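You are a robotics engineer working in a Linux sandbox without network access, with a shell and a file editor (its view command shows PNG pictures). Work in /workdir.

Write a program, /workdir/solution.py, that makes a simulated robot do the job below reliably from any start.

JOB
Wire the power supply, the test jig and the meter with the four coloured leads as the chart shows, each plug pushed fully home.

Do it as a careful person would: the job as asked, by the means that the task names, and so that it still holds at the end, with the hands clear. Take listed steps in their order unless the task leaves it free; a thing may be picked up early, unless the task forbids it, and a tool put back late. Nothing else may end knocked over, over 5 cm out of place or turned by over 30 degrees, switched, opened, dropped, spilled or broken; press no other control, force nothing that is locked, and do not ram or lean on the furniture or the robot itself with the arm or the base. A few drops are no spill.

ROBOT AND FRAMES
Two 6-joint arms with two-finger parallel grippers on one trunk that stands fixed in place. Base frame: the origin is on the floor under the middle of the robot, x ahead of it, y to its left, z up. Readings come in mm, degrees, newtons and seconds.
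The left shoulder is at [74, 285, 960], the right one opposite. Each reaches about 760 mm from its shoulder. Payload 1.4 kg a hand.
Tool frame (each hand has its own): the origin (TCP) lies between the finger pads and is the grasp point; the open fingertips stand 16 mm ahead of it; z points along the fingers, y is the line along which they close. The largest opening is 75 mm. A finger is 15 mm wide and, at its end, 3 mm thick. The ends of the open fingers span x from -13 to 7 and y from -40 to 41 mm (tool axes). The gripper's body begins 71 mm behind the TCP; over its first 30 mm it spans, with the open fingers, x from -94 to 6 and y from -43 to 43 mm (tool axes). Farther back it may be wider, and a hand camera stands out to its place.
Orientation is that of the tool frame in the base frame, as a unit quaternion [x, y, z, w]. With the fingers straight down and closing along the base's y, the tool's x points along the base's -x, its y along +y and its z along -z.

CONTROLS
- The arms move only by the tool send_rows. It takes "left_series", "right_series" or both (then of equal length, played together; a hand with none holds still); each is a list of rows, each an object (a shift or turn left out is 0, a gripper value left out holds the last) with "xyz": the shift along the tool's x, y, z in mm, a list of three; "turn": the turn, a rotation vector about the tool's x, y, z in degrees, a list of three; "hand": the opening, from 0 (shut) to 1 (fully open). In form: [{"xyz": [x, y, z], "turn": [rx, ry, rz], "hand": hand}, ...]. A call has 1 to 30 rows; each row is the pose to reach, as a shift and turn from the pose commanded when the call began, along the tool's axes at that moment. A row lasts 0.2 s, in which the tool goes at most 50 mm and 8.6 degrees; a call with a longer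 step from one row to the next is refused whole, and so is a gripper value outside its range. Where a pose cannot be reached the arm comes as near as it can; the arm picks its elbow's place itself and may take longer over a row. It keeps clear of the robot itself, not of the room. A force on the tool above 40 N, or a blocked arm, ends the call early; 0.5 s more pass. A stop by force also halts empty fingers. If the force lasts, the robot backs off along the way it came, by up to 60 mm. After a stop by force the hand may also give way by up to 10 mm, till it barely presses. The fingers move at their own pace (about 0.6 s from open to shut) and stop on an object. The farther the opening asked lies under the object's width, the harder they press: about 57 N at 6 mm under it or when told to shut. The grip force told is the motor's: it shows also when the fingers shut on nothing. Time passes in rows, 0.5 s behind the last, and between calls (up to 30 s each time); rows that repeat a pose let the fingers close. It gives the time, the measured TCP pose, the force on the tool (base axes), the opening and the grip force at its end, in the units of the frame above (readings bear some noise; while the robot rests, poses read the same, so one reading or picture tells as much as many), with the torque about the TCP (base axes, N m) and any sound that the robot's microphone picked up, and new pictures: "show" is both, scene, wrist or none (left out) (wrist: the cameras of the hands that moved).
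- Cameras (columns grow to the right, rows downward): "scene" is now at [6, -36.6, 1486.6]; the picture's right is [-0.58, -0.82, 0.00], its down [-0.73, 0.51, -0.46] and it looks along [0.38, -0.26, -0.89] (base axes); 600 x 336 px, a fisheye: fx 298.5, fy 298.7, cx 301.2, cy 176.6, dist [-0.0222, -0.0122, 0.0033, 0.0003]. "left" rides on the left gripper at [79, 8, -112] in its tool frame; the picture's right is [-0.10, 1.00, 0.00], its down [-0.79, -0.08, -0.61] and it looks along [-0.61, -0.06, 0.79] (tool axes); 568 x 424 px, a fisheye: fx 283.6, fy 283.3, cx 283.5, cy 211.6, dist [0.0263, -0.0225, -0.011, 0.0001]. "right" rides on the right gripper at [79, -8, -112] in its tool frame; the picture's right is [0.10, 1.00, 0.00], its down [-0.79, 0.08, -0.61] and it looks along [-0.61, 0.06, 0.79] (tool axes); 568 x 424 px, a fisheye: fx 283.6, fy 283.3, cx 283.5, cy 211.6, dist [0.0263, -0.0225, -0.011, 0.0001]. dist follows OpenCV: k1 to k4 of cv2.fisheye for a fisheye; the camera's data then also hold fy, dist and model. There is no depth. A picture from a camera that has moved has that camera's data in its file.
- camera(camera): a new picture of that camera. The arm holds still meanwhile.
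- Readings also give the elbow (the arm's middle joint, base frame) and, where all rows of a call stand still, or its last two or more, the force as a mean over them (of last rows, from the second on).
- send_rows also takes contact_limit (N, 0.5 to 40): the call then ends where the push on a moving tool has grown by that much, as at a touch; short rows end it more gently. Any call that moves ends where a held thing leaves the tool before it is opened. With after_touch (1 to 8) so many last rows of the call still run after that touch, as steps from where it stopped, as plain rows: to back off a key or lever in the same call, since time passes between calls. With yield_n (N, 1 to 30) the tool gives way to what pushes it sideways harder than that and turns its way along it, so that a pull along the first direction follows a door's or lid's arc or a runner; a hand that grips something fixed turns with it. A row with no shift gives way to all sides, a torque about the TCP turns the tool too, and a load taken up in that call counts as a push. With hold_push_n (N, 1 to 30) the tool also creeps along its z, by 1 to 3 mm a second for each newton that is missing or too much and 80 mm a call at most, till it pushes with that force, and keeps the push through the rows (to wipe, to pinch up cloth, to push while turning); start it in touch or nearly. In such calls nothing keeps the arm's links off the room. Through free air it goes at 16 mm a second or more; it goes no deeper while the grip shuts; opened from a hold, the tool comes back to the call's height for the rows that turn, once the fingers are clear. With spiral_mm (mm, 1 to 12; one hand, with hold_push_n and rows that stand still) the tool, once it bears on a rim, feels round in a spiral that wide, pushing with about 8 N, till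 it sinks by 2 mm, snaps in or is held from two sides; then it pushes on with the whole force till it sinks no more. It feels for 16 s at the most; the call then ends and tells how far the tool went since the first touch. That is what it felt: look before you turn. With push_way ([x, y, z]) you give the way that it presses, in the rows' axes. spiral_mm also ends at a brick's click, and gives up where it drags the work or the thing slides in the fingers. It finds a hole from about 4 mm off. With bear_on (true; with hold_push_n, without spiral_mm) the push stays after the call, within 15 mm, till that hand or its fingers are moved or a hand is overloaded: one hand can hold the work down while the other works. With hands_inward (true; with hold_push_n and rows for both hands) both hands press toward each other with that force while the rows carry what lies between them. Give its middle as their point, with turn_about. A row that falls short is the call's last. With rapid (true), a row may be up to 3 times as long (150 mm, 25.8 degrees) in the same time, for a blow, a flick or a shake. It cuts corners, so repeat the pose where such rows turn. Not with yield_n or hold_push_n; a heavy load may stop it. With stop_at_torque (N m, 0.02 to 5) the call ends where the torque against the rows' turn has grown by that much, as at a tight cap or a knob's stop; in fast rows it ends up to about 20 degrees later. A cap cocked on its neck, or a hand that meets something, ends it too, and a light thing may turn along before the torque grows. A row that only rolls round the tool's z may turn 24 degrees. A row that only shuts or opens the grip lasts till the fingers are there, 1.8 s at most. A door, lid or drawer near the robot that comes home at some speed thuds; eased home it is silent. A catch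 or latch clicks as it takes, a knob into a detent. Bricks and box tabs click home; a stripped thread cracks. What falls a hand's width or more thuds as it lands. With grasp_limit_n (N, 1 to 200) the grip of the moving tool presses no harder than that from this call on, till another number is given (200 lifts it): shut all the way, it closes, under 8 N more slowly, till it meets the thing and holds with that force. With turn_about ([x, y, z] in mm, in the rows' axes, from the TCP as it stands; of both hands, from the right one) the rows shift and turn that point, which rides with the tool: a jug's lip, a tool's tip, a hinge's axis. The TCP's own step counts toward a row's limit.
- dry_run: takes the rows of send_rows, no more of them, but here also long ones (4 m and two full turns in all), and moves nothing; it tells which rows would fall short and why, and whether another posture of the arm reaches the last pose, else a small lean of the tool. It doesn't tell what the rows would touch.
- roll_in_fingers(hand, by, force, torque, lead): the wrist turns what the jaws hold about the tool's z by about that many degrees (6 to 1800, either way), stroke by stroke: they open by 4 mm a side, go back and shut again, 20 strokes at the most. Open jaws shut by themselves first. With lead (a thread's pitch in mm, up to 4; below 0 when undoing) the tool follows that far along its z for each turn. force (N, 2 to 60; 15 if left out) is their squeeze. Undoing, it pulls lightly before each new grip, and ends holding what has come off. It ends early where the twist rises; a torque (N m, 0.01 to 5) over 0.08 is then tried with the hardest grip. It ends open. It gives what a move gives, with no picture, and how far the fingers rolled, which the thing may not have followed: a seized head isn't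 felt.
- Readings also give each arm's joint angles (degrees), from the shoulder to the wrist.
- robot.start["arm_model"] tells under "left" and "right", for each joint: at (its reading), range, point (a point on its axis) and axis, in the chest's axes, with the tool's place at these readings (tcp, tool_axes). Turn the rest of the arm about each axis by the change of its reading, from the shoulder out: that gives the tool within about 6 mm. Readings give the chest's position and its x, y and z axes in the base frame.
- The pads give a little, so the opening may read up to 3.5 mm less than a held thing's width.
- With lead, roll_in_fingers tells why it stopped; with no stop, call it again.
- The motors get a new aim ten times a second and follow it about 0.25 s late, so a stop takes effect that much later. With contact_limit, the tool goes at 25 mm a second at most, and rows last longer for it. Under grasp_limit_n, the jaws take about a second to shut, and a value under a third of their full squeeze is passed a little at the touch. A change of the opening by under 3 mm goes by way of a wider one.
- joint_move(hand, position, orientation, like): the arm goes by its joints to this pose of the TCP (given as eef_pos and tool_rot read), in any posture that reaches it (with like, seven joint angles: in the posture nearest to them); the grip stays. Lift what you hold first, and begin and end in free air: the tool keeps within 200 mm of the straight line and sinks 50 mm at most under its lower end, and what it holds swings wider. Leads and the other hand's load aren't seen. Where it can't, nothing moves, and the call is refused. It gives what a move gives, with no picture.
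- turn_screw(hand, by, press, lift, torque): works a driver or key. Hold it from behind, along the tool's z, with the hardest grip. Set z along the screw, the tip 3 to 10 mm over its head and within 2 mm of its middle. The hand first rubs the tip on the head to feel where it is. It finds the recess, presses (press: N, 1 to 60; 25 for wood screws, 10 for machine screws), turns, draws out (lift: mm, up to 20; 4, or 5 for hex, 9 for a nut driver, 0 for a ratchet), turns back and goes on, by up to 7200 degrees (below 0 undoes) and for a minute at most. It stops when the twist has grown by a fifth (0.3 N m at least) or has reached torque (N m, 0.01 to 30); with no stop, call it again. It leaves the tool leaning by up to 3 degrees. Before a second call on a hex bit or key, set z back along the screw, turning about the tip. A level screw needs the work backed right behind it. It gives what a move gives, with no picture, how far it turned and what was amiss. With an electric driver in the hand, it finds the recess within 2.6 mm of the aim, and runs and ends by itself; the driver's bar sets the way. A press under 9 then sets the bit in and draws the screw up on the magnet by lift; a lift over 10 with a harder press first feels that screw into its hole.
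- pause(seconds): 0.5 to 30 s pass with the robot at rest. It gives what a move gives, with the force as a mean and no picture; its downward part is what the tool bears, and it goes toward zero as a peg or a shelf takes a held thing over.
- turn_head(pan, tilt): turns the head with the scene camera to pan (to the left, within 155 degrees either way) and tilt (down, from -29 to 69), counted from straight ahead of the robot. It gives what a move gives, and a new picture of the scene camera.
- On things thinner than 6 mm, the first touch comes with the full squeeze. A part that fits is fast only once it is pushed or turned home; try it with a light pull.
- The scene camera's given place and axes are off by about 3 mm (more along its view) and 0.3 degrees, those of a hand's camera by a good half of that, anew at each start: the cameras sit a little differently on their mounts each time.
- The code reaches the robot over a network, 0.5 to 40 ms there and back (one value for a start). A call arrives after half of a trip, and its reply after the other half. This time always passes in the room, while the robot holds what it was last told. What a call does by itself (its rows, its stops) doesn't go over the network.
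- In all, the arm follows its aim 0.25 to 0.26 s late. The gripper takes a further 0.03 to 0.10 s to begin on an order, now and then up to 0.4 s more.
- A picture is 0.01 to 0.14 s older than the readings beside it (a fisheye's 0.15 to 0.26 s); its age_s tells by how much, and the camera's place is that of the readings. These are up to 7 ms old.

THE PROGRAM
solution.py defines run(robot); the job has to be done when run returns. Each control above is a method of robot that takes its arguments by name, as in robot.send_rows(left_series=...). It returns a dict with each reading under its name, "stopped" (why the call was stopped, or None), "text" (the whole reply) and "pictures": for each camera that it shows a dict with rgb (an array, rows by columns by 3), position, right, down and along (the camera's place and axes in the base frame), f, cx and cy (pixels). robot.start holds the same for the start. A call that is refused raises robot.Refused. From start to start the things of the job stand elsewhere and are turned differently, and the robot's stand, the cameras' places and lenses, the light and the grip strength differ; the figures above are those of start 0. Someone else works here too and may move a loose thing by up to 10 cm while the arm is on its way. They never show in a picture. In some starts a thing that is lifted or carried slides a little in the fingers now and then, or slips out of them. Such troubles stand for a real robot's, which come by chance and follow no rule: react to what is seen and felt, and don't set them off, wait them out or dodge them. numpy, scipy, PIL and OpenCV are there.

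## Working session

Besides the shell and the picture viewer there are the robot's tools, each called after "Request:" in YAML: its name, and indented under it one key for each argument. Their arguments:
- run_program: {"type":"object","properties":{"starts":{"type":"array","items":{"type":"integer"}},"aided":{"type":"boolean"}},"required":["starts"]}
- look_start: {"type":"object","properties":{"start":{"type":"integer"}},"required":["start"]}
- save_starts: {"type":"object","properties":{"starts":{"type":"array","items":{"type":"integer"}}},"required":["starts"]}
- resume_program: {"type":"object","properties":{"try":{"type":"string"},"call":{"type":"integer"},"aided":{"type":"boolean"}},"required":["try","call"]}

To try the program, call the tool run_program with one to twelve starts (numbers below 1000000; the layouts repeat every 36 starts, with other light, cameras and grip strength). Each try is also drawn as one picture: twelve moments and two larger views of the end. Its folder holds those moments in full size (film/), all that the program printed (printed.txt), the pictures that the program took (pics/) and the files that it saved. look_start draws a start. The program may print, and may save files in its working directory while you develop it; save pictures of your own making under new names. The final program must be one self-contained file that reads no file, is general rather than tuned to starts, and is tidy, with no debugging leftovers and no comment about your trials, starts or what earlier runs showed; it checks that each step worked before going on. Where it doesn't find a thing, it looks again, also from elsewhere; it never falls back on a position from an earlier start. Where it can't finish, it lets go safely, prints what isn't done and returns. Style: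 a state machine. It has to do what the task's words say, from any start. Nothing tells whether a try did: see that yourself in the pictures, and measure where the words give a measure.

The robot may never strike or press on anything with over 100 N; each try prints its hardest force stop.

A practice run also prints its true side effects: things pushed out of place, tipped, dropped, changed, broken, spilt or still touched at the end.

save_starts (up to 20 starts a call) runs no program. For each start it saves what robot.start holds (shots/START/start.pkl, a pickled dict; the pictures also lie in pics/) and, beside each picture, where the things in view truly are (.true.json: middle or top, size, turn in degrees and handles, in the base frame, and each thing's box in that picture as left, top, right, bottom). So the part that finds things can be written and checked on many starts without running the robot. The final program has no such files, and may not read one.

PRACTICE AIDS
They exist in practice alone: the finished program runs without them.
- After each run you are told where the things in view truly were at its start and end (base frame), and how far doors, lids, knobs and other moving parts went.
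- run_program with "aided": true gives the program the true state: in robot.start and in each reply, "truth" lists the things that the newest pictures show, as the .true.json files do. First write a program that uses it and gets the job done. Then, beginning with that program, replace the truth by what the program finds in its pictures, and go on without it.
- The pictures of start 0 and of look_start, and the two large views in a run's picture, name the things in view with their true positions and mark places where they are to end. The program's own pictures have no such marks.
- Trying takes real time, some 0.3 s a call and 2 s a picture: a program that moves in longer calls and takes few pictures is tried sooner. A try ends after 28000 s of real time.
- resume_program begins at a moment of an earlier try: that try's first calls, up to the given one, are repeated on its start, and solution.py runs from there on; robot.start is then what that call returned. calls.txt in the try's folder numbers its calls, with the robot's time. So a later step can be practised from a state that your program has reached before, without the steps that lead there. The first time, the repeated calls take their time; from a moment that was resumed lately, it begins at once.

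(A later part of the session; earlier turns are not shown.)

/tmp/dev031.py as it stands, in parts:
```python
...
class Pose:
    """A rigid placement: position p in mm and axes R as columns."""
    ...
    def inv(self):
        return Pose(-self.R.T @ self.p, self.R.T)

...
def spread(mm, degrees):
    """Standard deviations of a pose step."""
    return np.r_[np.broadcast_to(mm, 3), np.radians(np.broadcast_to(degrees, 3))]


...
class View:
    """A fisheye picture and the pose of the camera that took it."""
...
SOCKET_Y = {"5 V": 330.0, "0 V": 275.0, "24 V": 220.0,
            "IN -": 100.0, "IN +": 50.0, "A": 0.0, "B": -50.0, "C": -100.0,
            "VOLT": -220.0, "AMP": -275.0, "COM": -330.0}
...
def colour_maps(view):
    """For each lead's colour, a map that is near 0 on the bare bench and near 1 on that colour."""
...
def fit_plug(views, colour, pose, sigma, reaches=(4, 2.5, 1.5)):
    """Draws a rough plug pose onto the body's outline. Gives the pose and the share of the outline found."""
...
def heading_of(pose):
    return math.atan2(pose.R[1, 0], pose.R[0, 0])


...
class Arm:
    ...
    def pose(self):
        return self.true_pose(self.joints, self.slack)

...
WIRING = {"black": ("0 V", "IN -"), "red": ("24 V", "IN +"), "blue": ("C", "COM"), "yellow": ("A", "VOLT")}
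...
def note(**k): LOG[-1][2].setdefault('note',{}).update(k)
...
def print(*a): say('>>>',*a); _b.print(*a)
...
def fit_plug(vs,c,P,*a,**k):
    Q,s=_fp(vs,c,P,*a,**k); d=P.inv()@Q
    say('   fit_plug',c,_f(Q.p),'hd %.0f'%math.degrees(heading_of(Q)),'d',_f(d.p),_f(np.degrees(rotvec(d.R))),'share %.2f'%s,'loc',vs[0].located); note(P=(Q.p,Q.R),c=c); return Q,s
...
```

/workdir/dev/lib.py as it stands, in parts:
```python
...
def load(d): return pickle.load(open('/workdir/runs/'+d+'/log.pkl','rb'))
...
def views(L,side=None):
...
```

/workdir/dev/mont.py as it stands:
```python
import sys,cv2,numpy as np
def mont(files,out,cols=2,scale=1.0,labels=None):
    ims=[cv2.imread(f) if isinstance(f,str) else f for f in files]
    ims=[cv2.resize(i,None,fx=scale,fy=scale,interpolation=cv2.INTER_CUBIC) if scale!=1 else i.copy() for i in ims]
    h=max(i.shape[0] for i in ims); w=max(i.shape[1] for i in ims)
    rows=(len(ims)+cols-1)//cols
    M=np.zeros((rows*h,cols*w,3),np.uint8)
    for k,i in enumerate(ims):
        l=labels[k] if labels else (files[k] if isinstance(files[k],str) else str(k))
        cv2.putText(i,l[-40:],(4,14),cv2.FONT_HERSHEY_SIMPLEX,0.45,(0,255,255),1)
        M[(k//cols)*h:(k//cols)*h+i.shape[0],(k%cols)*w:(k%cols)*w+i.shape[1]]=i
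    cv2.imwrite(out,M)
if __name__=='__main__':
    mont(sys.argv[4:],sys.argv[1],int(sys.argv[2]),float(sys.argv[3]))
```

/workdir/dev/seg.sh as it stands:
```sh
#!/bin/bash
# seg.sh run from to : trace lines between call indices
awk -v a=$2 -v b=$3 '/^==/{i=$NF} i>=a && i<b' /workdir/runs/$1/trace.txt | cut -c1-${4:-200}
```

View /workdir/v/a.png

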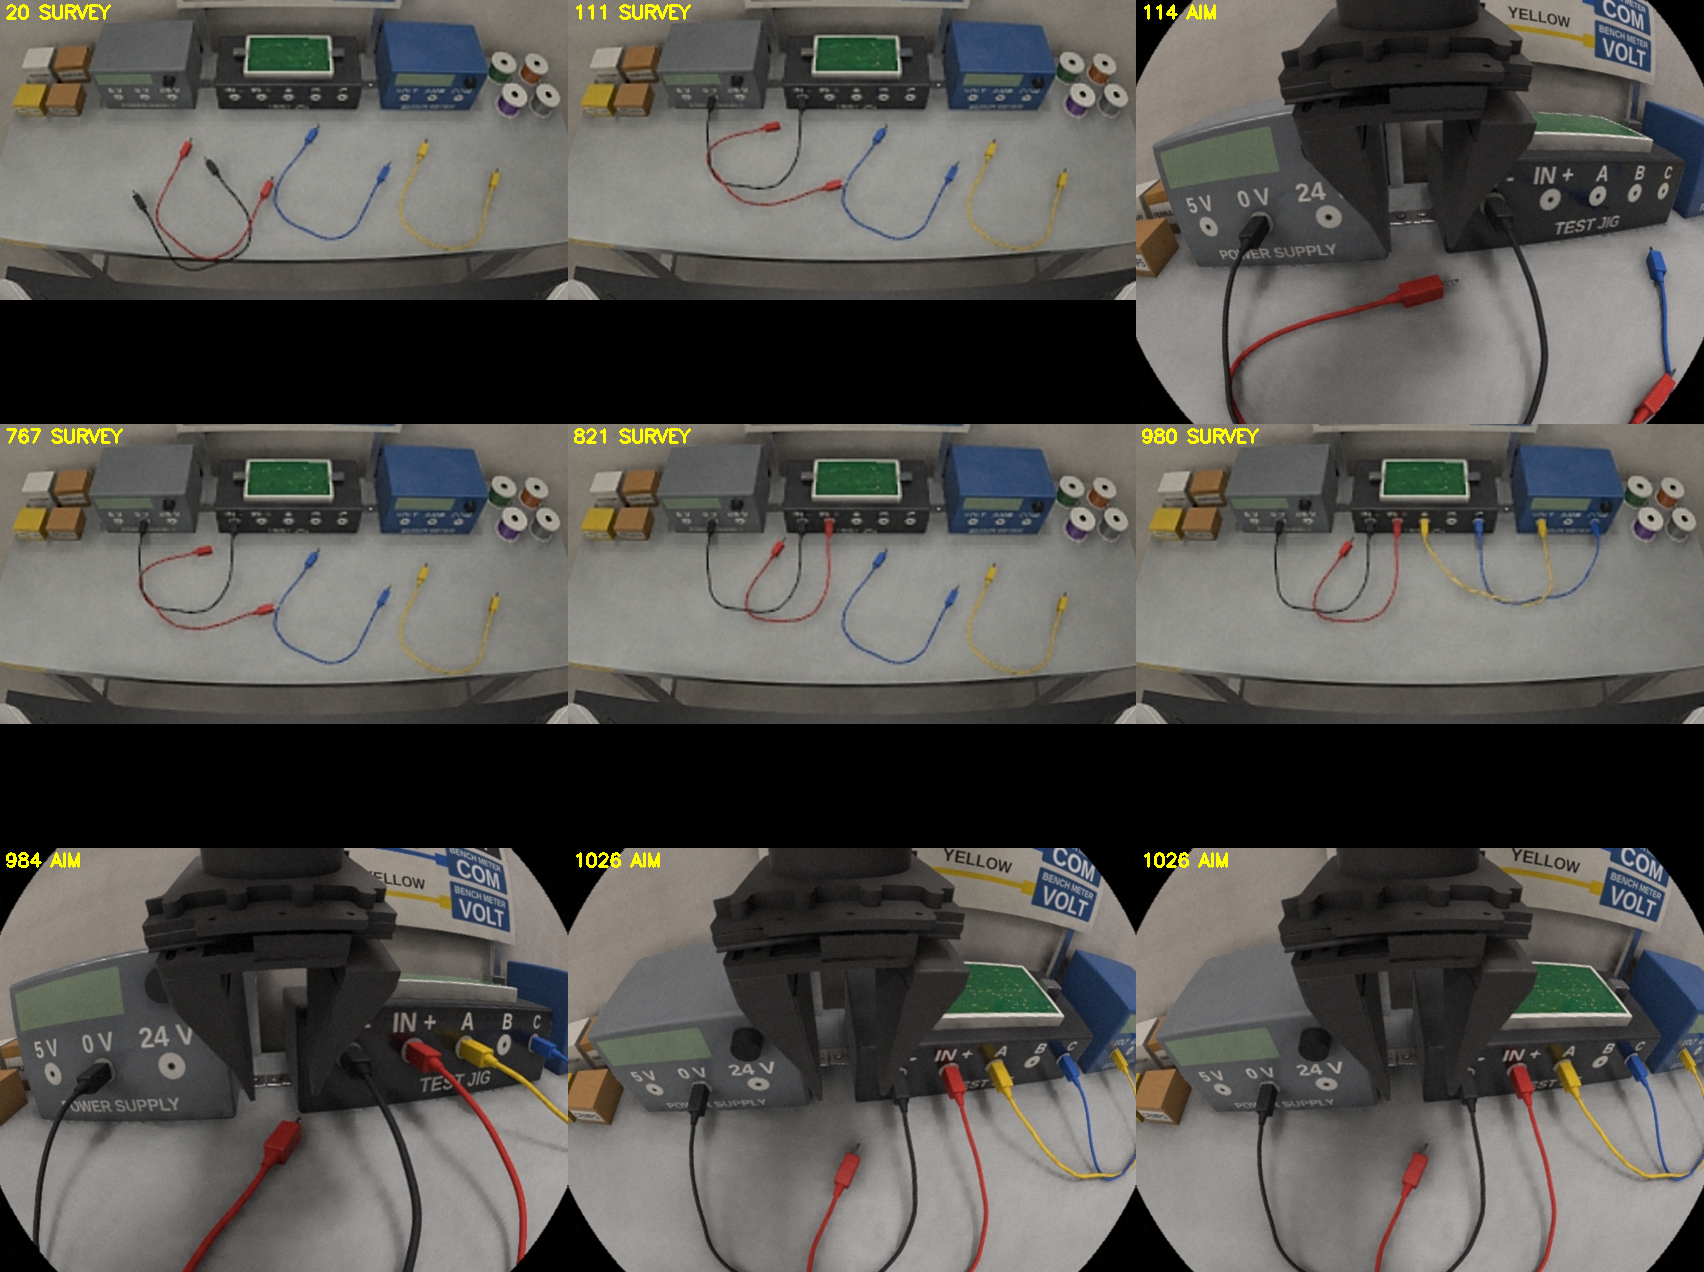

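```bash
cd /workdir && python3 - <<'EOF'
exec(open('/workdir/dev/lib.py').read())
def seg(run,a,b,side):
    L=load(run); print(run)
    for i in range(a,b):
        n,k,r=L[i]
        if n=='dry_run': continue
        rows=k.get(side+'_series',[])
        print(i,r['job']['state'],n,len(rows),rows and round(rows[-1].get('hand',-1)*75,1),r.get(side+'_eef_pos'),r.get(side+'_opening'),r.get(side+'_gripper_force'),r.get(side+'_ft_force'),r.get('heard'),r.get('stopped'))
seg('031_start17',1012,1026,'left')
seg('031_start13',340,352,'right')
seg('031_start15',98,153,'left')
seg('031_start16',208,232,'right')
EOF
dev/seg.sh 031_start15 98 153 130; dev/seg.sh 031_start16 208 236 130
```

```text
031_start17
1017 SHIFT send_rows 25 19.0 [472.8, 166.6, 761.0] 18.6 0.0 [0.4, 1.1, 5.0] None None
1018 SHIFT send_rows 8 -75 [476.3, 168.4, 744.6] 18.6 0.0 [-5.4, 0.6, 3.7] None None
1019 SHIFT send_rows 6 5.0 [476.4, 167.9, 744.8] 20.0 0.0 [-0.6, 0.5, -0.1] None stopped in row 2 (left hand): the held thing left the tool; the commanded pose is now the measured one
1020 SHIFT send_rows 14 -75 [439.1, 168.9, 745.1] 4.4 0.5 [0.7, 1.1, 3.7] None None
1021 SHIFT send_rows 4 19.0 [438.5, 168.9, 744.4] 19.3 0.1 [0.3, 1.3, 4.8] None None
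1022 SHIFT send_rows 9 -75 [441.2, 171.1, 806.0] 19.3 0.0 [-1.2, -1.0, -5.5] None None
1023 SHIFT joint_move 0 [] [440.9, 170.8, 806.0] 19.3 0.1 [-0.6, -0.2, 0.8] None None
1025 AIM send_rows 17 30.0 [477.8, 152.6, 872.2] 30.4 0.1 [-6.2, 1.5, 1.4] None None
031_start13
340 AIM camera 0 [] None None None None None None
344 SHIFT send_rows 22 19.0 [434.9, -368.5, 773.2] 18.7 0.0 [1.5, -0.9, 4.6] None None
345 SHIFT send_rows 8 -75 [434.0, -369.9, 755.5] 18.7 0.1 [0.4, 0.8, 4.8] None None
346 SHIFT send_rows 6 5.0 [434.8, -369.7, 755.5] 19.0 0.0 [0.2, 0.3, 0.5] None stopped in row 2 (right hand): the held thing left the tool; the commanded pose is now the measured one
347 SHIFT send_rows 7 -75 [452.4, -355.6, 759.2] 4.1 0.4 [-6.4, -2.9, 3.3] None None
348 SHIFT send_rows 4 19.0 [452.6, -355.9, 759.6] 19.0 0.0 [-0.1, -0.6, -1.2] None None
349 SHIFT send_rows 9 -75 [452.6, -358.6, 820.2] 19.0 0.0 [0.0, 0.4, -5.8] None None
350 SHIFT joint_move 0 [] [452.5, -358.1, 819.7] 19.0 0.1 [0.1, 0.3, -0.3] None None
031_start15
99 AIM send_rows 19 30.0 [343.0, 120.3, 877.1] 29.7 0.0 [-7.8, 4.9, -1.3] None None
100 AIM camera 0 [] None None None None None None
102 SHIFT send_rows 7 -75 [345.4, 122.3, 889.4] 29.7 0.0 [-0.8, -0.8, -3.7] None None
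103 SHIFT send_rows 17 -75 [195.8, 525.2, 998.3] 29.7 0.0 [-2.4, -7.3, -5.1] None None
113 SHIFT send_rows 0 [] [195.8, 525.7, 998.7] 29.7 0.0 [-2.8, -6.5, -4.2] None None
114 SHIFT send_rows 0 [] [196.0, 525.9, 999.0] 29.7 0.0 [-1.9, -5.4, -3.6] None None
115 SHIFT send_rows 0 [] [196.0, 526.1, 999.1] 29.7 0.1 [-2.6, -5.5, -3.1] None None
116 SHIFT send_rows 0 [] [196.0, 526.3, 999.2] 29.7 0.0 [-2.1, -4.9, -4.5] None None
117 SHIFT send_rows 0 [] [196.0, 526.4, 999.3] 29.7 0.0 [-2.4, -5.3, -3.1] None None
118 SHIFT send_rows 0 [] [195.9, 526.6, 999.2] 29.7 0.2 [-1.5, -4.7, -3.1] None None
119 SHIFT send_rows 0 [] [195.9, 526.7, 999.3] 29.7 0.1 [-2.2, -4.9, -3.0] None None
120 SHIFT send_rows 0 [] [195.9, 526.8, 999.3] 29.7 0.0 [-1.9, -4.7, -3.6] None None
121 SHIFT send_rows 0 [] [195.9, 526.9, 999.4] 29.7 0.0 [-1.5, -5.1, -3.6] None None
122 SHIFT send_rows 0 [] [196.0, 527.1, 999.5] 29.7 0.0 [-1.0, -4.7, -3.0] None None
123 AIM send_rows 0 [] [196.1, 527.2, 999.7] 29.7 0.1 [-2.2, -5.2, -3.1] None None
124 AIM send_rows 0 [] [196.1, 527.5, 999.9] 29.7 0.0 [-1.1, -4.5, -3.2] None None
126 AIM send_rows 19 30.0 [341.2, 120.0, 877.4] 29.7 0.2 [-8.1, 4.1, -0.8] None None
127 AIM camera 0 [] None None None None None None
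129 SHIFT send_rows 7 -75 [342.9, 122.6, 889.0] 29.7 0.1 [-0.1, -0.9, -3.9] None None
130 SHIFT send_rows 17 -75 [196.5, 527.1, 999.8] 29.7 0.0 [-2.3, -7.5, -4.3] None None
140 SHIFT send_rows 0 [] [196.4, 527.6, 1000.1] 29.7 0.0 [-1.9, -6.1, -3.5] None None
141 SHIFT send_rows 0 [] [196.2, 527.7, 1000.6] 29.7 0.0 [-1.9, -5.9, -3.2] None None
142 SHIFT send_rows 0 [] [196.2, 527.9, 1000.7] 29.7 0.1 [-2.0, -6.6, -3.4] None None
143 SHIFT send_rows 0 [] [196.5, 527.9, 1000.7] 29.7 0.0 [-1.8, -5.8, -3.8] None None
144 SHIFT send_rows 0 [] [196.5, 528.0, 1000.8] 29.7 0.0 [-1.1, -4.3, -3.3] None None
145 SHIFT send_rows 0 [] [196.5, 528.2, 1000.9] 29.7 0.0 [-1.0, -4.7, -2.6] None None
146 SHIFT send_rows 0 [] [196.7, 528.4, 1000.9] 29.7 0.1 [-2.0, -5.5, -1.9] None None
147 SHIFT send_rows 0 [] [196.7, 528.6, 1001.0] 29.7 0.1 [-2.1, -4.9, -3.2] None None
148 SHIFT send_rows 0 [] [196.7, 528.7, 1001.0] 29.7 0.1 [-1.4, -5.1, -3.5] None None
149 SHIFT send_rows 0 [] [196.7, 528.8, 1001.1] 29.7 0.1 [-1.0, -4.5, -3.2] None None
150 SURVEY send_rows 0 [] [196.8, 529.0, 1001.1] 29.7 0.2 [-2.2, -3.9, -2.5] None None
151 SURVEY send_rows 0 [] [196.8, 529.2, 1001.2] 29.7 0.0 [-1.2, -4.0, -2.9] None None
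152 SURVEY turn_head 0 [] [196.8, 529.3, 1001.2] 29.7 0.0 [-1.0, -4.8, -2.1] None None
031_start16
209 AIM send_rows 24 30.0 [413.1, 51.2, 851.4] 29.8 0.0 [-11.6, -12.1, -1.6] None None
210 AIM camera 0 [] None None None None None None
211 SHIFT send_rows 8 -75 [415.7, 49.2, 892.1] 29.8 0.1 [-12.4, -11.5, -3.2] None None
212 SHIFT send_rows 24 -75 [201.0, -528.3, 995.6] 29.8 0.0 [-2.8, 7.0, -4.0] None None
217 SHIFT send_rows 30 24.3 [403.7, 44.7, 791.4] 24.8 0.1 [1.5, 0.6, 3.7] None None
218 SHIFT send_rows 4 24.3 [406.2, 47.3, 779.5] 24.8 0.0 [-0.8, -1.5, 3.2] None None
219 SHIFT send_rows 9 -75 [408.4, 46.1, 763.8] 24.8 0.1 [-0.7, 0.2, 3.0] None None
220 SHIFT send_rows 7 -75 [406.1, 41.9, 765.9] 24.8 0.0 [4.4, 6.0, -2.0] None None
221 SHIFT send_rows 7 -75 [407.3, 45.6, 760.8] 24.8 0.1 [-0.7, -0.6, 3.3] None None
222 SHIFT send_rows 6 10.3 [407.3, 45.6, 760.5] 16.8 53.1 [-0.9, -0.5, 3.2] None None
223 SHIFT send_rows 11 -75 [389.3, 8.8, 774.1] 16.8 52.9 [7.8, 9.9, -2.9] None None
224 SHIFT send_rows 4 24.3 [391.6, 9.8, 775.8] 24.8 0.0 [6.4, 6.4, -2.1] None None
225 SHIFT send_rows 9 -75 [392.1, 8.1, 835.2] 24.8 0.1 [0.8, -0.5, -4.6] None None
227 AIM send_rows 24 30.0 [374.0, -12.8, 885.5] 29.8 0.1 [-10.7, -6.9, -2.2] None None
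228 AIM camera 0 [] None None None None None None
229 SURVEY send_rows 21 -75 [201.8, -526.1, 996.9] 29.8 0.2 [-3.3, 6.6, -4.0] None None
230 SURVEY turn_head 0 [] [201.8, -526.1, 996.9] 29.8 0.1 [-2.6, 6.8, -4.8] None None
== CHOOSE black IN - left i 98
== AIM red 24 V left i 98
     look 100 True [0.2 -0.3 0.4 -0.1 -0.1 -0.2] 
   find red 0.73[-120 29 7] 0.67[-137 178 7] 0.28[-207 165 0] 0.19[-220 25 180]
   fit_plug red [-136.2 178.4 6.6] hd 8 d [0.8 0.7 0.4] [3.0 2.7 0.9] share 0.98 loc True
   clutter 38 behind 48 lean -7
== SHIFT red 24 V left i 101
   lower False 7 [0.8 1.4 5.1]
>>> red plug for 24 V: the way down is blocked
   shifted to [-136 178 8]
== AIM red 24 V left i 123
     look 127 True [0.2 -0.1 0.4 -0.1 -0.1 -0.1] 
   find red 0.72[-120 29 7] 0.62[-136 177 7] 0.28[-207 165 0] 0.19[-184 32 23]
   fit_plug red [-136.2 178.3 6.5] hd 8 d [-0.2 1.2 0.3] [3.0 2.8 0.9] share 0.98 loc True
   clutter 38 behind 47 lean -8
== SHIFT red 24 V left i 128
   lower False 7 [-1.3 0.4 5.2]
>>> red plug for 24 V: the way down is blocked
   shifted to [-136 178 8]
== SURVEY red 24 V left i 150
   find red 0.53[-136 177 7] 0.50[-122 30 7]
   find blue 0.52[-150 -83 -8] 0.51[-130 63 -8]
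   find yellow 0.49[-113 -287 7] 0.43[-130 -139 7]
   loose {'red': ['[-136 177 7]', '[-122 30 7]'], 'blue': ['[-150 -83 -8]', '[-130 63 -8]'], 'yellow': ['[-113 -287 7]', '[-130 -1
== CHOOSE blue COM right i 208
== AIM blue C right i 208
     look 210 True [-1.7 -0.4 -0.7 -0.2 0.4 0.0] 
   find blue 0.69[-122 56 90] 0.29[-104 -210 90] 0.24[-127 -153 112] 0.23[-125 -89 90] 0.23[-120 -59 75]
   fit_plug blue [-120.5 56.9 6.6] hd 86 d [1.3 -1.0 0.4] [6.0 -0.7 -3.6] share 0.85 loc True
   clutter 44 behind 40 lean 10
== SHIFT blue C right i 211
   lower True 3 [0.3 0.5 0.5]
   shifted to [-165 -5 86]
== AIM blue C right i 226
     look 228 True [0.5 1.1 -0.1 -0.1 -0.2 0.4] 
   find blue 0.73[-79 -7 53] 0.25[-157 -198 -67] 0.25[-151 -214 97] 0.21[-132 -271 -60] 0.21[-115 -291 -45]
>>> blue plug for C: not where it was seen
   clutter 0 behind 0 lean -7
== SURVEY blue C right i 229
   find blue 0.54[-79 -7 60] 0.23[-38 -341 165] 0.14[-152 -214 97]
   find yellow 0.47[-110 -369 -8] 0.46[-78 -222 -8]
   loose {'blue': ['[-79 -7 60]'], 'yellow': ['[-110 -369 -8]', '[-78 -222 -8]']}
== CHOOSE blue C right i 231
== AIM blue C right i 231
     look 233 True [-0.6 -0.2 -0.1 0.1 0.3 -0.1] 
   find blue 0.72[-81 -6 60] 0.27[-168 -195 -75] 0.25[-153 -211 97] 0.23[-120 -74 38] 0.22[-145 -244 105]
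   fit_plug blue [-80.5 -6.7 6.7] hd 57 d [-0.3 -1.1 0.6] [2.2 1.6 -3.4] share 0.84 loc True
   clutter 0 behind 0 lean 10
```

```bash
cd /workdir && dev/seg.sh 031_start1 288 350 130 | grep -v "^==\|find"; echo; dev/seg.sh 031_start19 187 250 130| grep -v "^==\|find"; echo; dev/seg.sh 031_start19 364 415 130| grep -v "^==\|find"
```

```text
     look 290 True [0.8 -0.7 -0.3 0.0 -0.1 -0.1] 
   fit_plug yellow [-137.9 -361.6 6.4] hd -95 d [-0.1 1.1 0.2] [-0.0 -1.6 2.4] share 0.86 loc True
   clutter 0 behind 84 lean -8
     look 294 False [-0.0 0.0 0.0 -0.0 -0.0 -0.0] 
   fit_plug yellow [-136.0 -365.2 4.1] hd -95 d [3.5 2.2 -2.1] [1.7 -1.2 0.1] share 1.00 loc False
   lower True 1 [2.9 0.9 -0.6]
   held [0.7 1.0 0.0] open 12.0
     look 302 True [-0.5 -0.2 0.5 0.0 -0.0 0.0] tip [-101.6 0.6 5.6]
   fit_held yellow tip [-0.0 0.4 2.0] pitch -2.6 [0.59 0.53 0.73 0.68 0.33 0.48] loc True
     look 304 True [-0.1 0.4 0.1 0.1 -0.1 0.1] tip [-36.0 0.2 0.8]
     look 307 True [0.3 0.1 0.5 -0.0 -0.1 0.1] tip [-5.2 0.3 1.1]
   tip [-5.4 0.1 0.6] seen [-5.2 0.3 1.1] open 12.0
   tip [6.7 1.4 1.2] seen [-5.2 0.3 1.1] open 12.0
     F 3 True [8.5 1.7 2.5] 
     F 6 True [9.3 1.4 3.1] 
     F 8 True [9.8 1.3 3.6] 
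     F 10 True [10.8 0.9 3.8] 
     F 0.0 True [8.4 0.3 1.7] 
   tip [8.4 0.3 1.7] seen [-5.2 0.3 1.1] open 12.0
     F -2 True [-5.2 -1.8 -8.8] 
     look 318 True [0.0 -0.2 0.4 -0.0 -0.1 0.0] tip [-4.2 -0.2 1.6]
   tip [-4.2 -0.0 1.2] seen [-4.2 -0.2 1.6] open 12.0
   tip [6.2 0.0 1.6] seen [-4.2 -0.2 1.6] open 12.0
     F 3 True [8.8 0.2 3.0] 
     F 6 True [9.9 -0.2 3.6] 
     F 8 True [10.5 -0.4 4.3] 
     F 10 True [11.0 -0.3 4.5] 
     F 0.0 True [8.5 -0.5 2.3] 
   tip [8.5 -0.5 2.3] seen [-4.2 -0.2 1.6] open 12.0
     F -2 True [-2.2 -2.1 -6.0] 
     look 328 True [-0.4 -0.2 -0.0 -0.1 0.0 0.1] tip [-100.1 25.8 7.6]
   fit_held yellow tip [-0.0 0.6 2.1] pitch -2.9 [0.61 0.63 0.72 0.63 0.48 0.42] loc True
     look 330 True [0.1 0.5 0.1 0.2 -0.1 -0.0] tip [-35.8 -2.0 0.5]
     look 333 True [0.2 -0.1 0.2 -0.0 -0.1 0.0] tip [-4.2 0.1 0.1]
   tip [-4.4 0.2 -0.1] seen [-4.2 0.1 0.1] open 12.0
   tip [6.1 0.3 0.1] seen [-4.2 0.1 0.1] open 12.0
     F 3 True [10.1 0.5 1.4] 
     F 6 True [13.4 0.6 1.1] 
     F 8 True [17.6 0.2 1.5] 
     F 10 True [19.4 0.0 1.8] 
     F 12 True [20.4 -0.1 2.4] 
     F 14 True [20.9 0.0 2.7] 
     F 16 True [21.9 -0.1 3.2] 
     F 18 False [21.7 -0.1 0.6] snap
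     F 10.0 True [23.5 -0.3 2.2] 
     F 2.0 True [22.0 -0.5 1.1] 
   ! 342 ['stopped in row 5 (right hand): the arm was blocked; the commanded pose is now the measured one']
   tip [22.0 -0.5 1.1] seen [-4.2 0.1 0.1] open 12.0
     look 350 True [-1.1 -0.2 -0.6 -0.1 0.5 0.1] 
   gap VOLT 0.4 True

     look 189 True [2.6 -0.9 -1.2 0.2 0.3 -0.0] 
   fit_plug blue [-87.7 -177.9 6.4] hd -1 d [-0.0 -0.5 0.2] [-2.1 1.6 -1.2] share 0.95 loc True
   clutter 0 behind 0 lean -0
     look 193 True [0.7 -0.1 0.4 0.2 -0.1 0.1] 
   fit_plug blue [-86.3 -177.6 6.4] hd -1 d [1.3 0.3 0.2] [-0.0 -0.6 0.4] share 1.00 loc True
   lower True 3 [-1.6 0.3 -1.0]
   held [0.5 0.0 0.1] open 11.9
     look 200 True [0.3 0.7 0.5 -0.1 -0.1 0.1] tip [-99.0 6.4 3.2]
   fit_held blue tip [-0.0 2.2 -0.7] pitch 0.2 [0.79 0.52 0.74 0.75 0.35 0.51] loc True
     look 202 True [1.2 3.7 -1.0 -0.1 -0.0 0.0] tip [-35.5 0.9 -4.7]
     look 205 True [0.5 0.2 -0.0 0.0 -0.1 -0.1] tip [-2.2 0.1 2.8]
   tip [-2.5 0.0 2.8] seen [-2.2 0.1 2.8] open 11.9
     look 208 True [0.3 0.4 0.3 -0.0 -0.1 0.0] tip [-3.7 1.1 0.7]
   tip [-3.9 0.8 0.6] seen [-3.7 1.1 0.7] open 11.9
     look 211 True [0.2 -0.1 -0.1 -0.0 -0.0 -0.1] tip [-4.1 -0.7 1.9]
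   tip [-4.2 -0.6 1.9] seen [-4.1 -0.7 1.9] open 11.9
   tip [3.3 -2.7 -0.6] seen [-4.1 -0.7 1.9] open 11.9
     F 3 True [4.0 -3.3 -0.6] 
     F 6 True [4.6 -3.4 -0.0] 
     F 8 True [4.8 -3.7 -0.3] 
     F 10 True [5.9 -4.4 -0.1] 
     F 0.0 True [4.0 -2.3 -0.6] 
   tip [4.0 -2.3 -0.6] seen [-4.1 -0.7 1.9] open 11.9
     look 221 True [0.2 0.1 0.2 -0.0 -0.1 -0.1] tip [-4.2 -0.5 2.3]
   tip [-4.4 -0.7 2.2] seen [-4.2 -0.5 2.3] open 11.9
   tip [3.4 -2.6 0.8] seen [-4.2 -0.5 2.3] open 11.9
     F 3 True [4.1 -3.2 0.6] 
     F 6 True [4.4 -3.9 0.6] 
     F 8 True [5.1 -4.2 0.7] 
     F 10 True [5.5 -4.6 0.9] 
     F 0.0 True [4.2 -2.7 0.3] 
   tip [4.2 -2.7 0.3] seen [-4.2 -0.5 2.3] open 11.9
     look 230 True [-0.2 0.3 -0.1 0.2 0.1 -0.1] tip [-99.0 23.9 -13.1]
   fit_held blue tip [-0.0 2.4 -0.7] pitch 0.3 [0.81 0.62 0.70 0.60 0.54 0.52] loc True
     look 232 True [0.7 0.2 -0.1 -0.0 -0.0 0.0] tip [-36.2 -1.5 -2.0]
     look 235 True [0.1 -0.1 -0.1 -0.0 -0.0 -0.1] tip [-3.5 -0.4 2.8]
   tip [-3.6 -0.3 2.8] seen [-3.5 -0.4 2.8] open 11.9
     look 238 True [0.0 0.1 0.1 0.0 -0.0 0.1] tip [-3.9 0.3 2.0]
   tip [-3.9 0.1 2.0] seen [-3.9 0.3 2.0] open 11.9
   tip [5.3 0.7 0.4] seen [-3.9 0.3 2.0] open 11.9
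     F 3 True [7.2 0.5 0.3] 
     F 6 True [11.0 -0.1 1.1] 
     F 8 True [13.4 -0.5 1.1] 
     F 10 True [15.0 -0.8 1.5] 
     F 12 True [15.8 -1.0 1.5] 
     F 14 True [19.9 -1.0 1.9] snap
     F 10.0 True [19.6 -1.1 1.3] 
     F 2.0 True [18.3 1.0 0.8] 
   tip [18.3 1.0 0.8] seen [-3.9 0.3 2.0] open 11.9
   ! 248 ["right hand out of reach, approached as far as the arm can: row 1 (row 1: the arm can't take that pose from this posture

     look 366 True [1.1 -0.3 -0.5 0.0 -0.2 -0.1] 
   fit_plug yellow [-120.6 -353.1 6.3] hd -83 d [-0.4 0.2 0.1] [0.0 4.4 -0.2] share 0.84 loc True
   clutter 0 behind 158 lean -8
     look 370 False [0.0 -0.0 -0.0 0.0 0.0 -0.0] 
   fit_plug yellow [-119.5 -355.8 4.7] hd -83 d [2.8 0.8 -1.5] [2.4 -1.0 -0.6] share 0.93 loc False
   lower True 1 [3.5 0.7 1.2]
   held [-0.5 2.3 -1.1] open 11.9
     look 378 True [0.9 0.3 0.8 0.1 -0.2 0.0] tip [-101.2 1.8 6.1]
   fit_held yellow tip [-0.0 0.2 1.4] pitch -2.6 [0.57 0.54 0.70 0.58 0.45 0.46] loc True
     look 380 True [0.2 0.2 0.1 0.1 -0.1 0.0] tip [-35.2 -0.6 0.2]
     look 383 True [-0.3 -0.2 0.9 0.0 -0.2 0.1] tip [-4.4 0.4 2.2]
   tip [-4.1 0.6 1.4] seen [-4.4 0.4 2.2] open 11.7
   tip [6.4 0.5 2.3] seen [-4.4 0.4 2.2] open 11.7
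     F 3 True [7.8 0.5 2.7] 
     F 6 True [8.5 0.8 2.9] 
     F 8 True [9.2 0.3 3.1] 
     F 10 True [9.4 0.4 3.2] 
     F 0.0 True [7.4 0.1 1.9] 
   tip [7.4 0.1 1.9] seen [-4.4 0.4 2.2] open 11.7
     F -2 True [-3.7 -2.0 -7.2] 
     look 394 True [-0.3 -0.0 0.3 0.0 -0.1 0.1] tip [-4.0 0.1 2.2]
   tip [-3.8 0.1 1.8] seen [-4.0 0.1 2.2] open 11.7
   tip [6.4 0.6 2.3] seen [-4.0 0.1 2.2] open 11.7
     F 3 True [7.3 0.6 2.5] 
     F 6 True [8.4 0.9 2.9] 
     F 8 True [8.8 0.8 3.1] 
     F 10 True [12.7 0.5 1.2] 
     F 12 True [17.4 0.7 1.5] 
     F 14 True [19.8 0.6 1.6] 
     F 16 True [24.3 0.5 2.1] snap
     F 10.0 True [23.0 0.5 0.9] 
     F 2.0 True [21.5 0.3 0.0] 
   tip [21.5 0.3 0.0] seen [-4.0 0.1 2.2] open 11.7
     look 409 True [-1.0 -0.1 -0.1 -0.0 0.3 -0.0] 
   gap VOLT 0.1 True
   loose {'yellow': ['[-120 -353 -83]']}
     look 414 True [-1.0 -1.1 0.1 -0.2 0.2 -0.0] 
   gap 0 V -0.1 True
```

```bash
cd /workdir && cat > dev/t_err.py <<'EOF'
exec(open('/workdir/dev/lib.py').read())
import os
rows=[]
for d in sorted(sum((glob.glob(f'/workdir/runs/{a}*') for a in sys.argv[1:]),[])):
    L=load(os.path.basename(d))
    B=Pose(*[r for _,_,r in L if 'state' in r][-1]['state']['left']['bench']).p
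    org=np.array([round((B[0]+5)/50-0.8)*50+40,round(B[1]/50)*50,740.])
    done=set(); hd=None
    for v in views(L):
        j=L[v.i][2]['job']
        if j['state']=='GRASP': hd=math.degrees(heading_of(Pose(*j['plug']))); loc=v.located
        if j['state']=='APPROACH' and L[v.i+1][2]['job']['state']=='CATCH' and j['socket'] not in done:
            done.add(j['socket'])
            P=v.tool@Pose(*j['held']); c=P(np.array([-10.,0,0]))+org
            t=min([t for t in v.truth if t['name']==j['colour']+' plug'],key=lambda t:np.linalg.norm(t['centre']-c))
            e=c-t['centre']; pitch=math.degrees(math.asin(P.R[2,0]))
            tz=t['foot_top_z']
            rows.append((os.path.basename(d),j['colour'],j['socket'],hd,loc,e,pitch,t['tilt']))
pickle.dump(rows,open('/tmp/err.pkl','wb'))
for r in sorted(rows,key=lambda r:abs(r[3])): 
    if abs(r[3])>35 or np.abs(r[5]).max()>2.2: print(r[0],r[1],r[2],'hd %.0f'%r[3],r[4],r[5],'pitch %.1f'%r[6],r[7])
for c in WIRING:
    E=np.array([r[5] for r in rows if r[1]==c and abs(r[3])<=35]); print(c,len(E),E.mean(0),E.std(0))
for s in SOCKET_Y:
    E=np.array([r[5] for r in rows if r[2]==s and abs(r[3])<=35])
    if len(E): print(s,len(E),E.mean(0),E.std(0))
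EOF
python3 dev/t_err.py 031
```

```text
031_start19 blue COM hd -1 True [ 7.95  0.35 -0.13] pitch 0.2 90
031_start16 blue COM hd 2 True [ 7.28  0.16 -0.37] pitch 0.3 89
031_start14 red 24 V hd 3 True [ 6.83  0.2  -0.27] pitch 0.4 89
031_start15 black 0 V hd 5 True [ 6.71  0.29 -0.12] pitch 0.2 89
031_start16 red IN + hd 5 True [ 6.64  0.79 -0.23] pitch 0.0 90
031_start15 black IN - hd 5 True [ 5.61 -0.15 -0.03] pitch 0.2 89
031_start2 yellow A hd 6 True [6.85 0.77 0.01] pitch 0.1 89
031_start1 red 24 V hd 6 True [ 7.04  0.19 -0.01] pitch 0.4 90
031_start2 black IN - hd 7 True [ 6.74  0.57 -0.32] pitch -0.2 88
031_start15 blue COM hd -7 True [ 8.55  1.13 -0.02] pitch -0.0 89
031_start5 black IN - hd -7 True [5.23 0.5  0.25] pitch 0.2 90
031_start5 yellow A hd -7 True [6.81 0.64 0.19] pitch 0.3 89
031_start15 red IN + hd 8 True [ 7.26  0.97 -0.33] pitch 0.2 90
031_start6 red 24 V hd 8 True [ 6.57  0.4  -0.34] pitch 0.2 89
031_start13 red 24 V hd 9 True [6.59 0.07 0.31] pitch -0.1 88
031_start2 red 24 V hd 9 True [ 6.82  0.29 -0.42] pitch 0.3 89
031_start5 blue COM hd -9 True [ 7.61  0.36 -0.38] pitch 0.3 90
031_start19 red IN + hd -10 True [ 7.59  0.53 -0.15] pitch 0.2 89
031_start15 red 24 V hd 11 True [ 6.52 -0.04  0.22] pitch 0.3 89
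031_start16 red 24 V hd 11 True [ 8.15  0.58 -0.74] pitch 0.2 90
031_start4 red 24 V hd 11 True [ 7.13  1.2  -0.9 ] pitch 0.4 89
031_start16 yellow A hd -12 True [ 7.69  0.26 -0.88] pitch 0.1 88
031_start4 blue COM hd 12 True [7.81 0.87 0.27] pitch 0.4 89
031_start4 black IN - hd -14 True [ 7.78 -0.07 -0.53] pitch 0.2 88
031_start14 black IN - hd -15 True [5.6  0.57 0.11] pitch 0.2 89
031_start1 black IN - hd -15 True [ 7.01  0.71 -0.07] pitch 0.2 89
031_start6 blue COM hd -15 True [ 8.33  0.79 -0.37] pitch -0.1 89
031_start2 red IN + hd -15 True [5.93 0.63 0.24] pitch -0.2 89
031_start6 yellow A hd -17 True [5.29 0.91 0.  ] pitch 0.0 89
031_start18 black IN - hd 17 True [6.86 0.25 0.38] pitch -0.1 89
031_start1 blue COM hd -18 True [ 8.03  0.27 -0.08] pitch 0.0 90
031_start4 yellow A hd -18 True [6.17 0.84 0.31] pitch -0.0 89
031_start14 black 0 V hd -18 True [ 5.85  0.31 -0.06] pitch 0.1 89
031_start19 yellow A hd -18 True [6.34 0.68 0.08] pitch 0.1 89
031_start1 black 0 V hd -21 True [5.92 0.65 0.09] pitch 0.3 90
031_start13 blue COM hd -21 True [8.14 1.09 0.3 ] pitch 0.3 89
031_start13 yellow A hd 22 True [6.32 0.63 0.25] pitch 0.3 89
031_start6 red IN + hd -22 True [6.15 0.29 0.3 ] pitch 0.1 89
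031_start13 black IN - hd -22 True [5.52 0.52 0.06] pitch 0.0 89
031_start16 black 0 V hd -24 True [ 7.38  0.85 -0.08] pitch 0.2 90
031_start18 yellow A hd 25 True [ 7.45  0.36 -0.47] pitch 0.3 89
031_start19 black IN - hd -25 True [6.27 0.51 0.37] pitch 0.2 89
031_start4 red IN + hd -25 True [ 6.22 -0.18 -0.42] pitch 0.2 89
031_start17 yellow A hd -26 True [ 6.8   0.13 -0.45] pitch 0.1 89
031_start15 yellow A hd 27 True [ 9.02  0.22 -0.21] pitch 0.1 88
031_start19 red 24 V hd 27 True [ 7.75  0.75 -0.51] pitch 0.4 90
031_start17 red 24 V hd -28 True [6.64 0.51 0.15] pitch 0.1 89
031_start5 red 24 V hd 29 True [ 6.15  0.51 -0.44] pitch 0.2 89
031_start6 black 0 V hd 29 True [ 6.08  0.62 -0.42] pitch 0.1 89
031_start2 blue COM hd 29 True [ 7.48  0.49 -0.23] pitch -0.0 89
031_start14 yellow A hd -30 True [ 7.04  0.36 -0.46] pitch -0.0 89
031_start6 black IN - hd -31 True [ 5.89  0.5  -0.42] pitch -0.0 89
031_start17 blue COM hd -31 True [6.86 0.49 0.57] pitch 0.3 90
031_start1 yellow A hd -31 True [ 6.14  0.19 -0.23] pitch -0.1 89
031_start18 blue C hd 32 True [ 5.77  0.09 -0.07] pitch -0.1 90
031_start18 red 24 V hd -33 True [7.1  0.46 0.24] pitch 0.4 89
031_start14 blue COM hd -33 True [ 6.48  0.57 -0.05] pitch -0.2 89
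031_start18 blue COM hd -34 True [6.92 0.51 0.41] pitch 0.1 90
031_start13 blue C hd 35 True [ 7.66  0.12 -0.13] pitch 0.1 89
031_start17 black 0 V hd 36 True [5.47 0.69 0.52] pitch 0.3 90
031_start18 yellow VOLT hd -36 False [ 8.14  0.3  -0.08] pitch 0.3 89
031_start18 red IN + hd -37 True [6.91 0.21 0.11] pitch 0.1 90
031_start16 black IN - hd -37 True [ 4.62 -0.61 -0.33] pitch 0.2 90
031_start17 black IN - hd 38 True [ 7.39  0.54 -0.55] pitch 0.1 89
031_start6 yellow VOLT hd -39 True [ 6.72  0.97 -0.07] pitch -0.1 89
031_start13 red IN + hd -39 True [ 7.55  0.97 -0.24] pitch 0.2 89
031_start17 blue C hd 39 True [ 8.95  0.87 -0.58] pitch 0.2 89
031_start15 yellow VOLT hd -42 True [6.04 0.42 0.08] pitch 0.5 90
031_start19 black 0 V hd 44 True [ 8.   -0.13  0.28] pitch 0.2 90
031_start2 black 0 V hd 45 True [5.46 0.45 0.35] pitch 0.0 89
031_start5 black 0 V hd 46 True [6.89 0.63 0.45] pitch 0.2 89
031_start13 yellow VOLT hd -46 True [7.76 0.33 0.25] pitch -0.0 89
031_start4 black 0 V hd 46 True [5.38 0.69 0.4 ] pitch 0.2 90
031_start14 red IN + hd -47 True [ 6.   -0.08  0.25] pitch 0.0 89
031_start5 red IN + hd -48 True [ 7.17  0.63 -0.15] pitch 0.2 88
031_start13 black 0 V hd 51 True [4.27 0.32 0.17] pitch 0.0 89
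031_start19 blue C hd 53 True [ 6.79 -0.2  -0.37] pitch -0.0 89
031_start1 blue C hd 53 True [10.25  0.49 -0.61] pitch -0.0 88
031_start5 blue C hd 54 True [ 8.03  0.81 -0.92] pitch 0.3 88
031_start6 blue C hd 56 True [ 8.71  0.34 -0.18] pitch 0.0 88
031_start16 blue C hd 57 True [6.17 0.43 0.15] pitch 0.1 89
031_start1 red IN + hd -58 True [ 9.66  1.03 -0.59] pitch 0.1 89
031_start4 yellow VOLT hd -58 True [ 7.9  -0.08 -0.62] pitch -0.0 88
031_start14 yellow VOLT hd -58 True [6.13 0.92 0.53] pitch 0.1 89
031_start18 black 0 V hd 61 True [ 4.4  -0.29  0.52] pitch 0.1 90
031_start15 blue C hd 68 True [10.19  0.2  -0.76] pitch 0.1 89
031_start4 blue C hd 69 True [ 7.67  0.07 -0.59] pitch -0.2 88
031_start17 red IN + hd -70 True [ 7.75  0.38 -0.3 ] pitch -0.0 88
031_start16 yellow VOLT hd -72 True [ 9.62  0.51 -1.12] pitch -0.1 88
031_start2 blue C hd 74 True [6.99 0.3  0.29] pitch -0.1 89
031_start14 blue C hd 77 True [ 7.93 -0.1   0.23] pitch 0.2 89
031_start5 yellow VOLT hd -79 True [ 8.46  0.59 -0.34] pitch 0.3 89
031_start19 yellow VOLT hd -83 False [10.65  0.36 -0.89] pitch 0.1 88
031_start2 yellow VOLT hd -85 False [ 8.54  0.14 -0.17] pitch 0.3 89
031_start17 yellow VOLT hd -87 False [11.33  0.83 -0.62] pitch 0.5 88
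031_start1 yellow VOLT hd -95 False [12.78  0.26 -0.96] pitch 0.0 88
black 15 [ 6.3   0.44 -0.05] [0.72 0.27 0.27]
red 18 [ 6.84  0.45 -0.18] [0.58 0.34 0.36]
blue 13 [ 7.48  0.55 -0.01] [0.77 0.32 0.3 ]
yellow 12 [ 6.83  0.5  -0.16] [0.9  0.26 0.34]
0 V 5 [ 6.39  0.54 -0.12] [0.58 0.22 0.17]
24 V 12 [ 6.94  0.43 -0.22] [0.53 0.32 0.38]
IN - 10 [ 6.25  0.39 -0.02] [0.78 0.27 0.3 ]
IN + 6 [ 6.63  0.5  -0.1 ] [0.61 0.37 0.27]
A 12 [ 6.83  0.5  -0.16] [0.9  0.26 0.34]
C 1 [ 5.77  0.09 -0.07] [0. 0. 0.]
COM 12 [ 7.62  0.59 -0.01] [0.61 0.3  0.31]
```

```bash
cd /workdir && cat > dev/t_err2.py <<'EOF'
exec(open('/workdir/dev/lib.py').read())
import os
rows=pickle.load(open('/tmp/err.pkl','rb')); E={(r[0],r[2]):r for r in rows}
if not os.path.exists('/tmp/gv.pkl'):
    out=[]
    for d in sorted({r[0] for r in rows}):
        L=load(d); last={}
        for v in views(L):
            j=L[v.i][2]['job']
            if j['state']=='AIM': aim=Pose(*j['plug'])
            if j['state']=='GRASP': last[j['socket']]=(L[v.i][2]['pictures'][v.side],(v.pose.p,v.pose.R),v.blind,(aim.p,aim.R),v.note['P'],j['colour'],v.truth)
        out+=[(d,s)+x for s,x in last.items()]
    pickle.dump(out,open('/tmp/gv.pkl','wb'))
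G=pickle.load(open('/tmp/gv.pkl','rb'))
for name,sg in (('x1',(1,3,2)),('x.6',(0.6,3,2)),('x.3',(0.3,3,2))):
    R=[]
    for d,s,pic,vp,blind,aim,old,c,truth in G:
        aim=Pose(*aim); v=View(pic,Pose(*vp)); v.blind=blind; colour_maps(v); v.pose=aim.inv()@v.pose
        P,share=fit_plug([v],c,Pose(),spread(sg,(2,2,3)),(7,4,2))
        O=aim.inv()@Pose(*old); r=E[d,s]
        R.append((abs(r[3]),r[4],r[5][0],r[5][0]+P.p[0]-O.p[0],P.p[0],P.p[2],share))
    R=np.array(R,float); print(name)
    for lo,hi in((0,25),(25,50),(50,75),(75,180)):
        m=(R[:,0]>=lo)&(R[:,0]<hi); print('  ',lo,m.sum(),'old %.1f %.1f'%(R[m,2].mean(),R[m,2].std()),'new %.1f %.1f'%(R[m,3].mean(),R[m,3].std()),'range %.1f %.1f'%(R[m,3].min(),R[m,3].max()),'dx %.1f dz %.1f share %.2f'%(R[m,4].mean(),R[m,5].mean(),R[m,6].min()))
    print('  unlocated',R[R[:,1]==0][:,2:4].T)
EOF
python3 dev/t_err2.py
```

```text
x1
   0 42 old 6.9 0.9 new 6.9 0.8 range 5.3 8.6 dx 0.6 dz 0.4 share 0.84
   25 33 old 6.8 1.0 new 6.7 1.0 range 3.4 8.7 dx 0.9 dz 0.2 share 0.87
   50 15 old 7.6 1.8 new 7.3 1.3 range 5.1 10.6 dx 0.8 dz 0.3 share 0.82
   75 6 old 9.9 1.8 new 8.5 0.8 range 7.5 10.1 dx 0.6 dz -0.4 share 0.93
  unlocated [[12.78 11.33  8.14 10.65  8.54]
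 [10.12  8.15  8.38  8.66  8.6 ]]
x.6
   0 42 old 6.9 0.9 new 6.5 0.7 range 5.0 8.0 dx 0.3 dz 0.5 share 0.82
   25 33 old 6.8 1.0 new 6.2 0.9 range 2.9 7.6 dx 0.4 dz 0.4 share 0.84
   50 15 old 7.6 1.8 new 6.8 1.3 range 5.0 10.7 dx 0.3 dz 0.4 share 0.77
   75 6 old 9.9 1.8 new 8.1 0.8 range 7.2 9.6 dx 0.2 dz -0.4 share 0.93
  unlocated [[12.78 11.33  8.14 10.65  8.54]
 [ 9.64  7.51  7.6   8.16  8.59]]
x.3
   0 42 old 6.9 0.9 new 6.4 0.7 range 4.8 7.7 dx 0.1 dz 0.5 share 0.82
   25 33 old 6.8 1.0 new 5.9 0.9 range 2.7 7.2 dx 0.1 dz 0.4 share 0.80
   50 15 old 7.6 1.8 new 6.5 1.4 range 5.0 10.7 dx 0.1 dz 0.5 share 0.68
   75 6 old 9.9 1.8 new 7.9 0.8 range 7.0 9.4 dx 0.1 dz -0.3 share 0.93
  unlocated [[12.78 11.33  8.14 10.65  8.54]
 [ 9.41  7.21  7.23  7.92  8.58]]
```

```bash
cd /workdir && python3 - <<'EOF'
import re,glob,numpy as np,collections
np.set_printoptions(precision=1,suppress=True,linewidth=200)
first=collections.defaultdict(list); later=[]; inhole=collections.defaultdict(list); seqs=[]
for d in sorted(glob.glob('runs/031_*')):
    T=open(d+'/trace.txt').read().split('\n'); prev=None; seq=[]
    for i,l in enumerate(T):
        if l.startswith('=='):
            w=l.split(); s=''.join(w[3:-3])+w[-3][0]
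            if w[1] in('APPROACH','CATCH'):
                j=i+1
                while not T[j].startswith('   tip'): j+=1
                m=re.findall(r'\[(.*?)\]',T[j]); tip,seen=[np.array(x.split(),float) for x in m]
                if w[1]=='APPROACH':
                    if prev!='APPROACH': first[s].append(seen); seq=[]; seqs.append((d[5:],s,seq))
                    seq.append(seen)
                else: inhole[s].append(tip)
            prev=w[1]
for s in sorted(first): print(s,len(first[s]),'first',np.mean(first[s],0),np.std(first[s],0),'catch',np.median(inhole[s],0),np.std(inhole[s],0))
for d,s,q in seqs:
    if len(q)>4: print(d,s,' '.join('%.1f/%.1f'%(x[1],x[2]) for x in q))
EOF
```

```text
0Vl 12 first [-3.9 -1.4  1.8] [0.8 0.7 0.6] catch [4.2 0.4 0.5] [0.6 0.4 0.4]
24Vl 11 first [-4.2  0.5  3. ] [0.8 0.7 0.8] catch [4.3 0.1 0.4] [0.6 0.4 0.4]
24Vr 1 first [-4.8  5.3  4.8] [0. 0. 0.] catch [4.3 0.3 0.3] [0. 0. 0.]
Al 1 first [-4.7 -2.3  3.6] [0. 0. 0.] catch [4.6 0.8 0.5] [0. 0. 0.]
Ar 11 first [-4.7  0.5  2.7] [0.7 0.7 1.1] catch [4.2 0.  0.1] [0.6 0.4 0.6]
COMr 14 first [-3.  -0.   2.2] [0.7 0.7 0.8] catch [4.5 0.  0.2] [0.6 1.1 0.4]
Cr 12 first [-4.8  1.   1.8] [1.  0.9 0.8] catch [ 4.7 -0.1  0.3] [1.  0.3 0.5]
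IN+l 4 first [-5.  -1.8  2.4] [0.3 1.4 0.3] catch [ 4.2  0.2 -0.1] [0.9 0.6 0.7]
IN+r 8 first [-5.4  1.9  2.6] [1.  1.2 0.8] catch [4.  0.2 0.5] [0.7 0.3 0.3]
IN-l 12 first [-4.6 -1.5  2.6] [0.7 1.2 0.7] catch [3.9 0.4 0.5] [0.7 0.2 0.4]
VOLTr 15 first [-4.1  0.4  1.6] [0.6 0.7 0.7] catch [5.2 0.2 0.5] [1.  0.7 0.8]
031_start13 0Vl -2.9/1.7 -1.1/1.1 -1.0/0.8 0.9/1.7 1.1/1.2 1.2/1.9 -0.9/0.9 0.2/1.2
031_start18 24Vl 1.0/3.6 -0.1/2.6 -1.2/2.5 0.3/0.1 -0.2/0.7
031_start19 Cr 1.5/2.2 1.2/2.2 -0.8/0.9 0.9/1.0 -0.1/1.6
031_start2 COMr -0.4/2.8 1.9/2.0 -1.4/-0.7 -0.9/-0.1 1.7/2.3 -0.6/1.6
031_start4 COMr 0.3/3.0 -1.2/4.1 1.2/-0.5 0.0/3.6 -0.5/-0.7 0.1/1.9
031_start5 24Vr 5.3/4.8 1.9/2.5 1.1/1.4 1.0/0.5 0.1/0.7
```

```bash
cd /workdir && grep -h "out of reach, app" runs/0[23]*/trace.txt | sed 's/^ *! [0-9]* //' | cut -c1-60 | sort | uniq -c; python3 - <<'EOF'
exec(open('/workdir/dev/lib.py').read())
L=load('031_start19')
for i in (89,90,91,92,248):
    n,k,r=L[i]; print(i,n,[l for l in r['text'].split('\n') if 'reach' in l]); 
    s='left' if 'left_series' in k or k.get('hand')=='left' else 'right'
    if n=='send_rows': print('   ',k[s+'_series'][-1],r[s+'_eef_pos'],r[s+'_tool_rot'],r[s+'_ft_force'],r['state'][s].keys())
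EOF
```

```text
      9 ["left hand out of reach, approached as far as the arm can: 
     20 ["right hand out of reach, approached as far as the arm can:
89 send_rows []
    {'xyz': [61.083492863066, -2.1296089659838344, -19.945018739439185], 'turn': [-0.27464089720768714, 11.477071918276817, -0.023810094059632397]} [510.4, 276.1, 787.6] [0.01, 0.93, -0.004, 0.366] [-2.7, -0.1, 1.7] dict_keys(['q', 'pose', 'errors', 'cov', 'middle', 'band', 'bias', 'bench', 'mount'])
90 send_rows ["left hand out of reach, approached as far as the arm can: row 1 (row 1: the arm can't take that pose from this posture; short by 0.0 mm and 4.0 degrees)"]
    {'xyz': [0.0, 0.0, 0.0], 'turn': [0.0, 0.0, 0.0], 'hand': 0.37333333333333335} [509.6, 275.9, 787.3] [0.011, 0.931, -0.004, 0.366] [0.9, 0.6, 0.4] dict_keys(['q', 'pose', 'errors', 'cov', 'middle', 'band', 'bias', 'bench', 'mount'])
91 send_rows []
    {'xyz': [-38.85874681115399, -2.9954375041440926, -81.6283398887847], 'turn': [-0.5136239820171238, -2.0127898064766665, -0.3526503724666759]} [495.6, 275.7, 872.5] [0.01, 0.929, -0.004, 0.37] [-1.1, 1.3, -5.1] dict_keys(['q', 'pose', 'errors', 'cov', 'middle', 'band', 'bias', 'bench', 'mount'])
92 dry_run ['every row is in reach']
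248 send_rows ["right hand out of reach, approached as far as the arm can: row 1 (row 1: the arm can't take that pose from this posture; short by 0.0 mm and 4.0 degrees)"]
    {'xyz': [0.0, 0.0, 0.0], 'turn': [0.0, 0.0, 0.0], 'hand': 0.37333333333333335} [517.3, -331.4, 781.4] [0.175, 0.863, 0.325, 0.345] [-0.1, -0.7, -0.8] dict_keys(['q', 'pose', 'errors', 'cov', 'middle', 'band', 'bias', 'bench', 'mount'])
```

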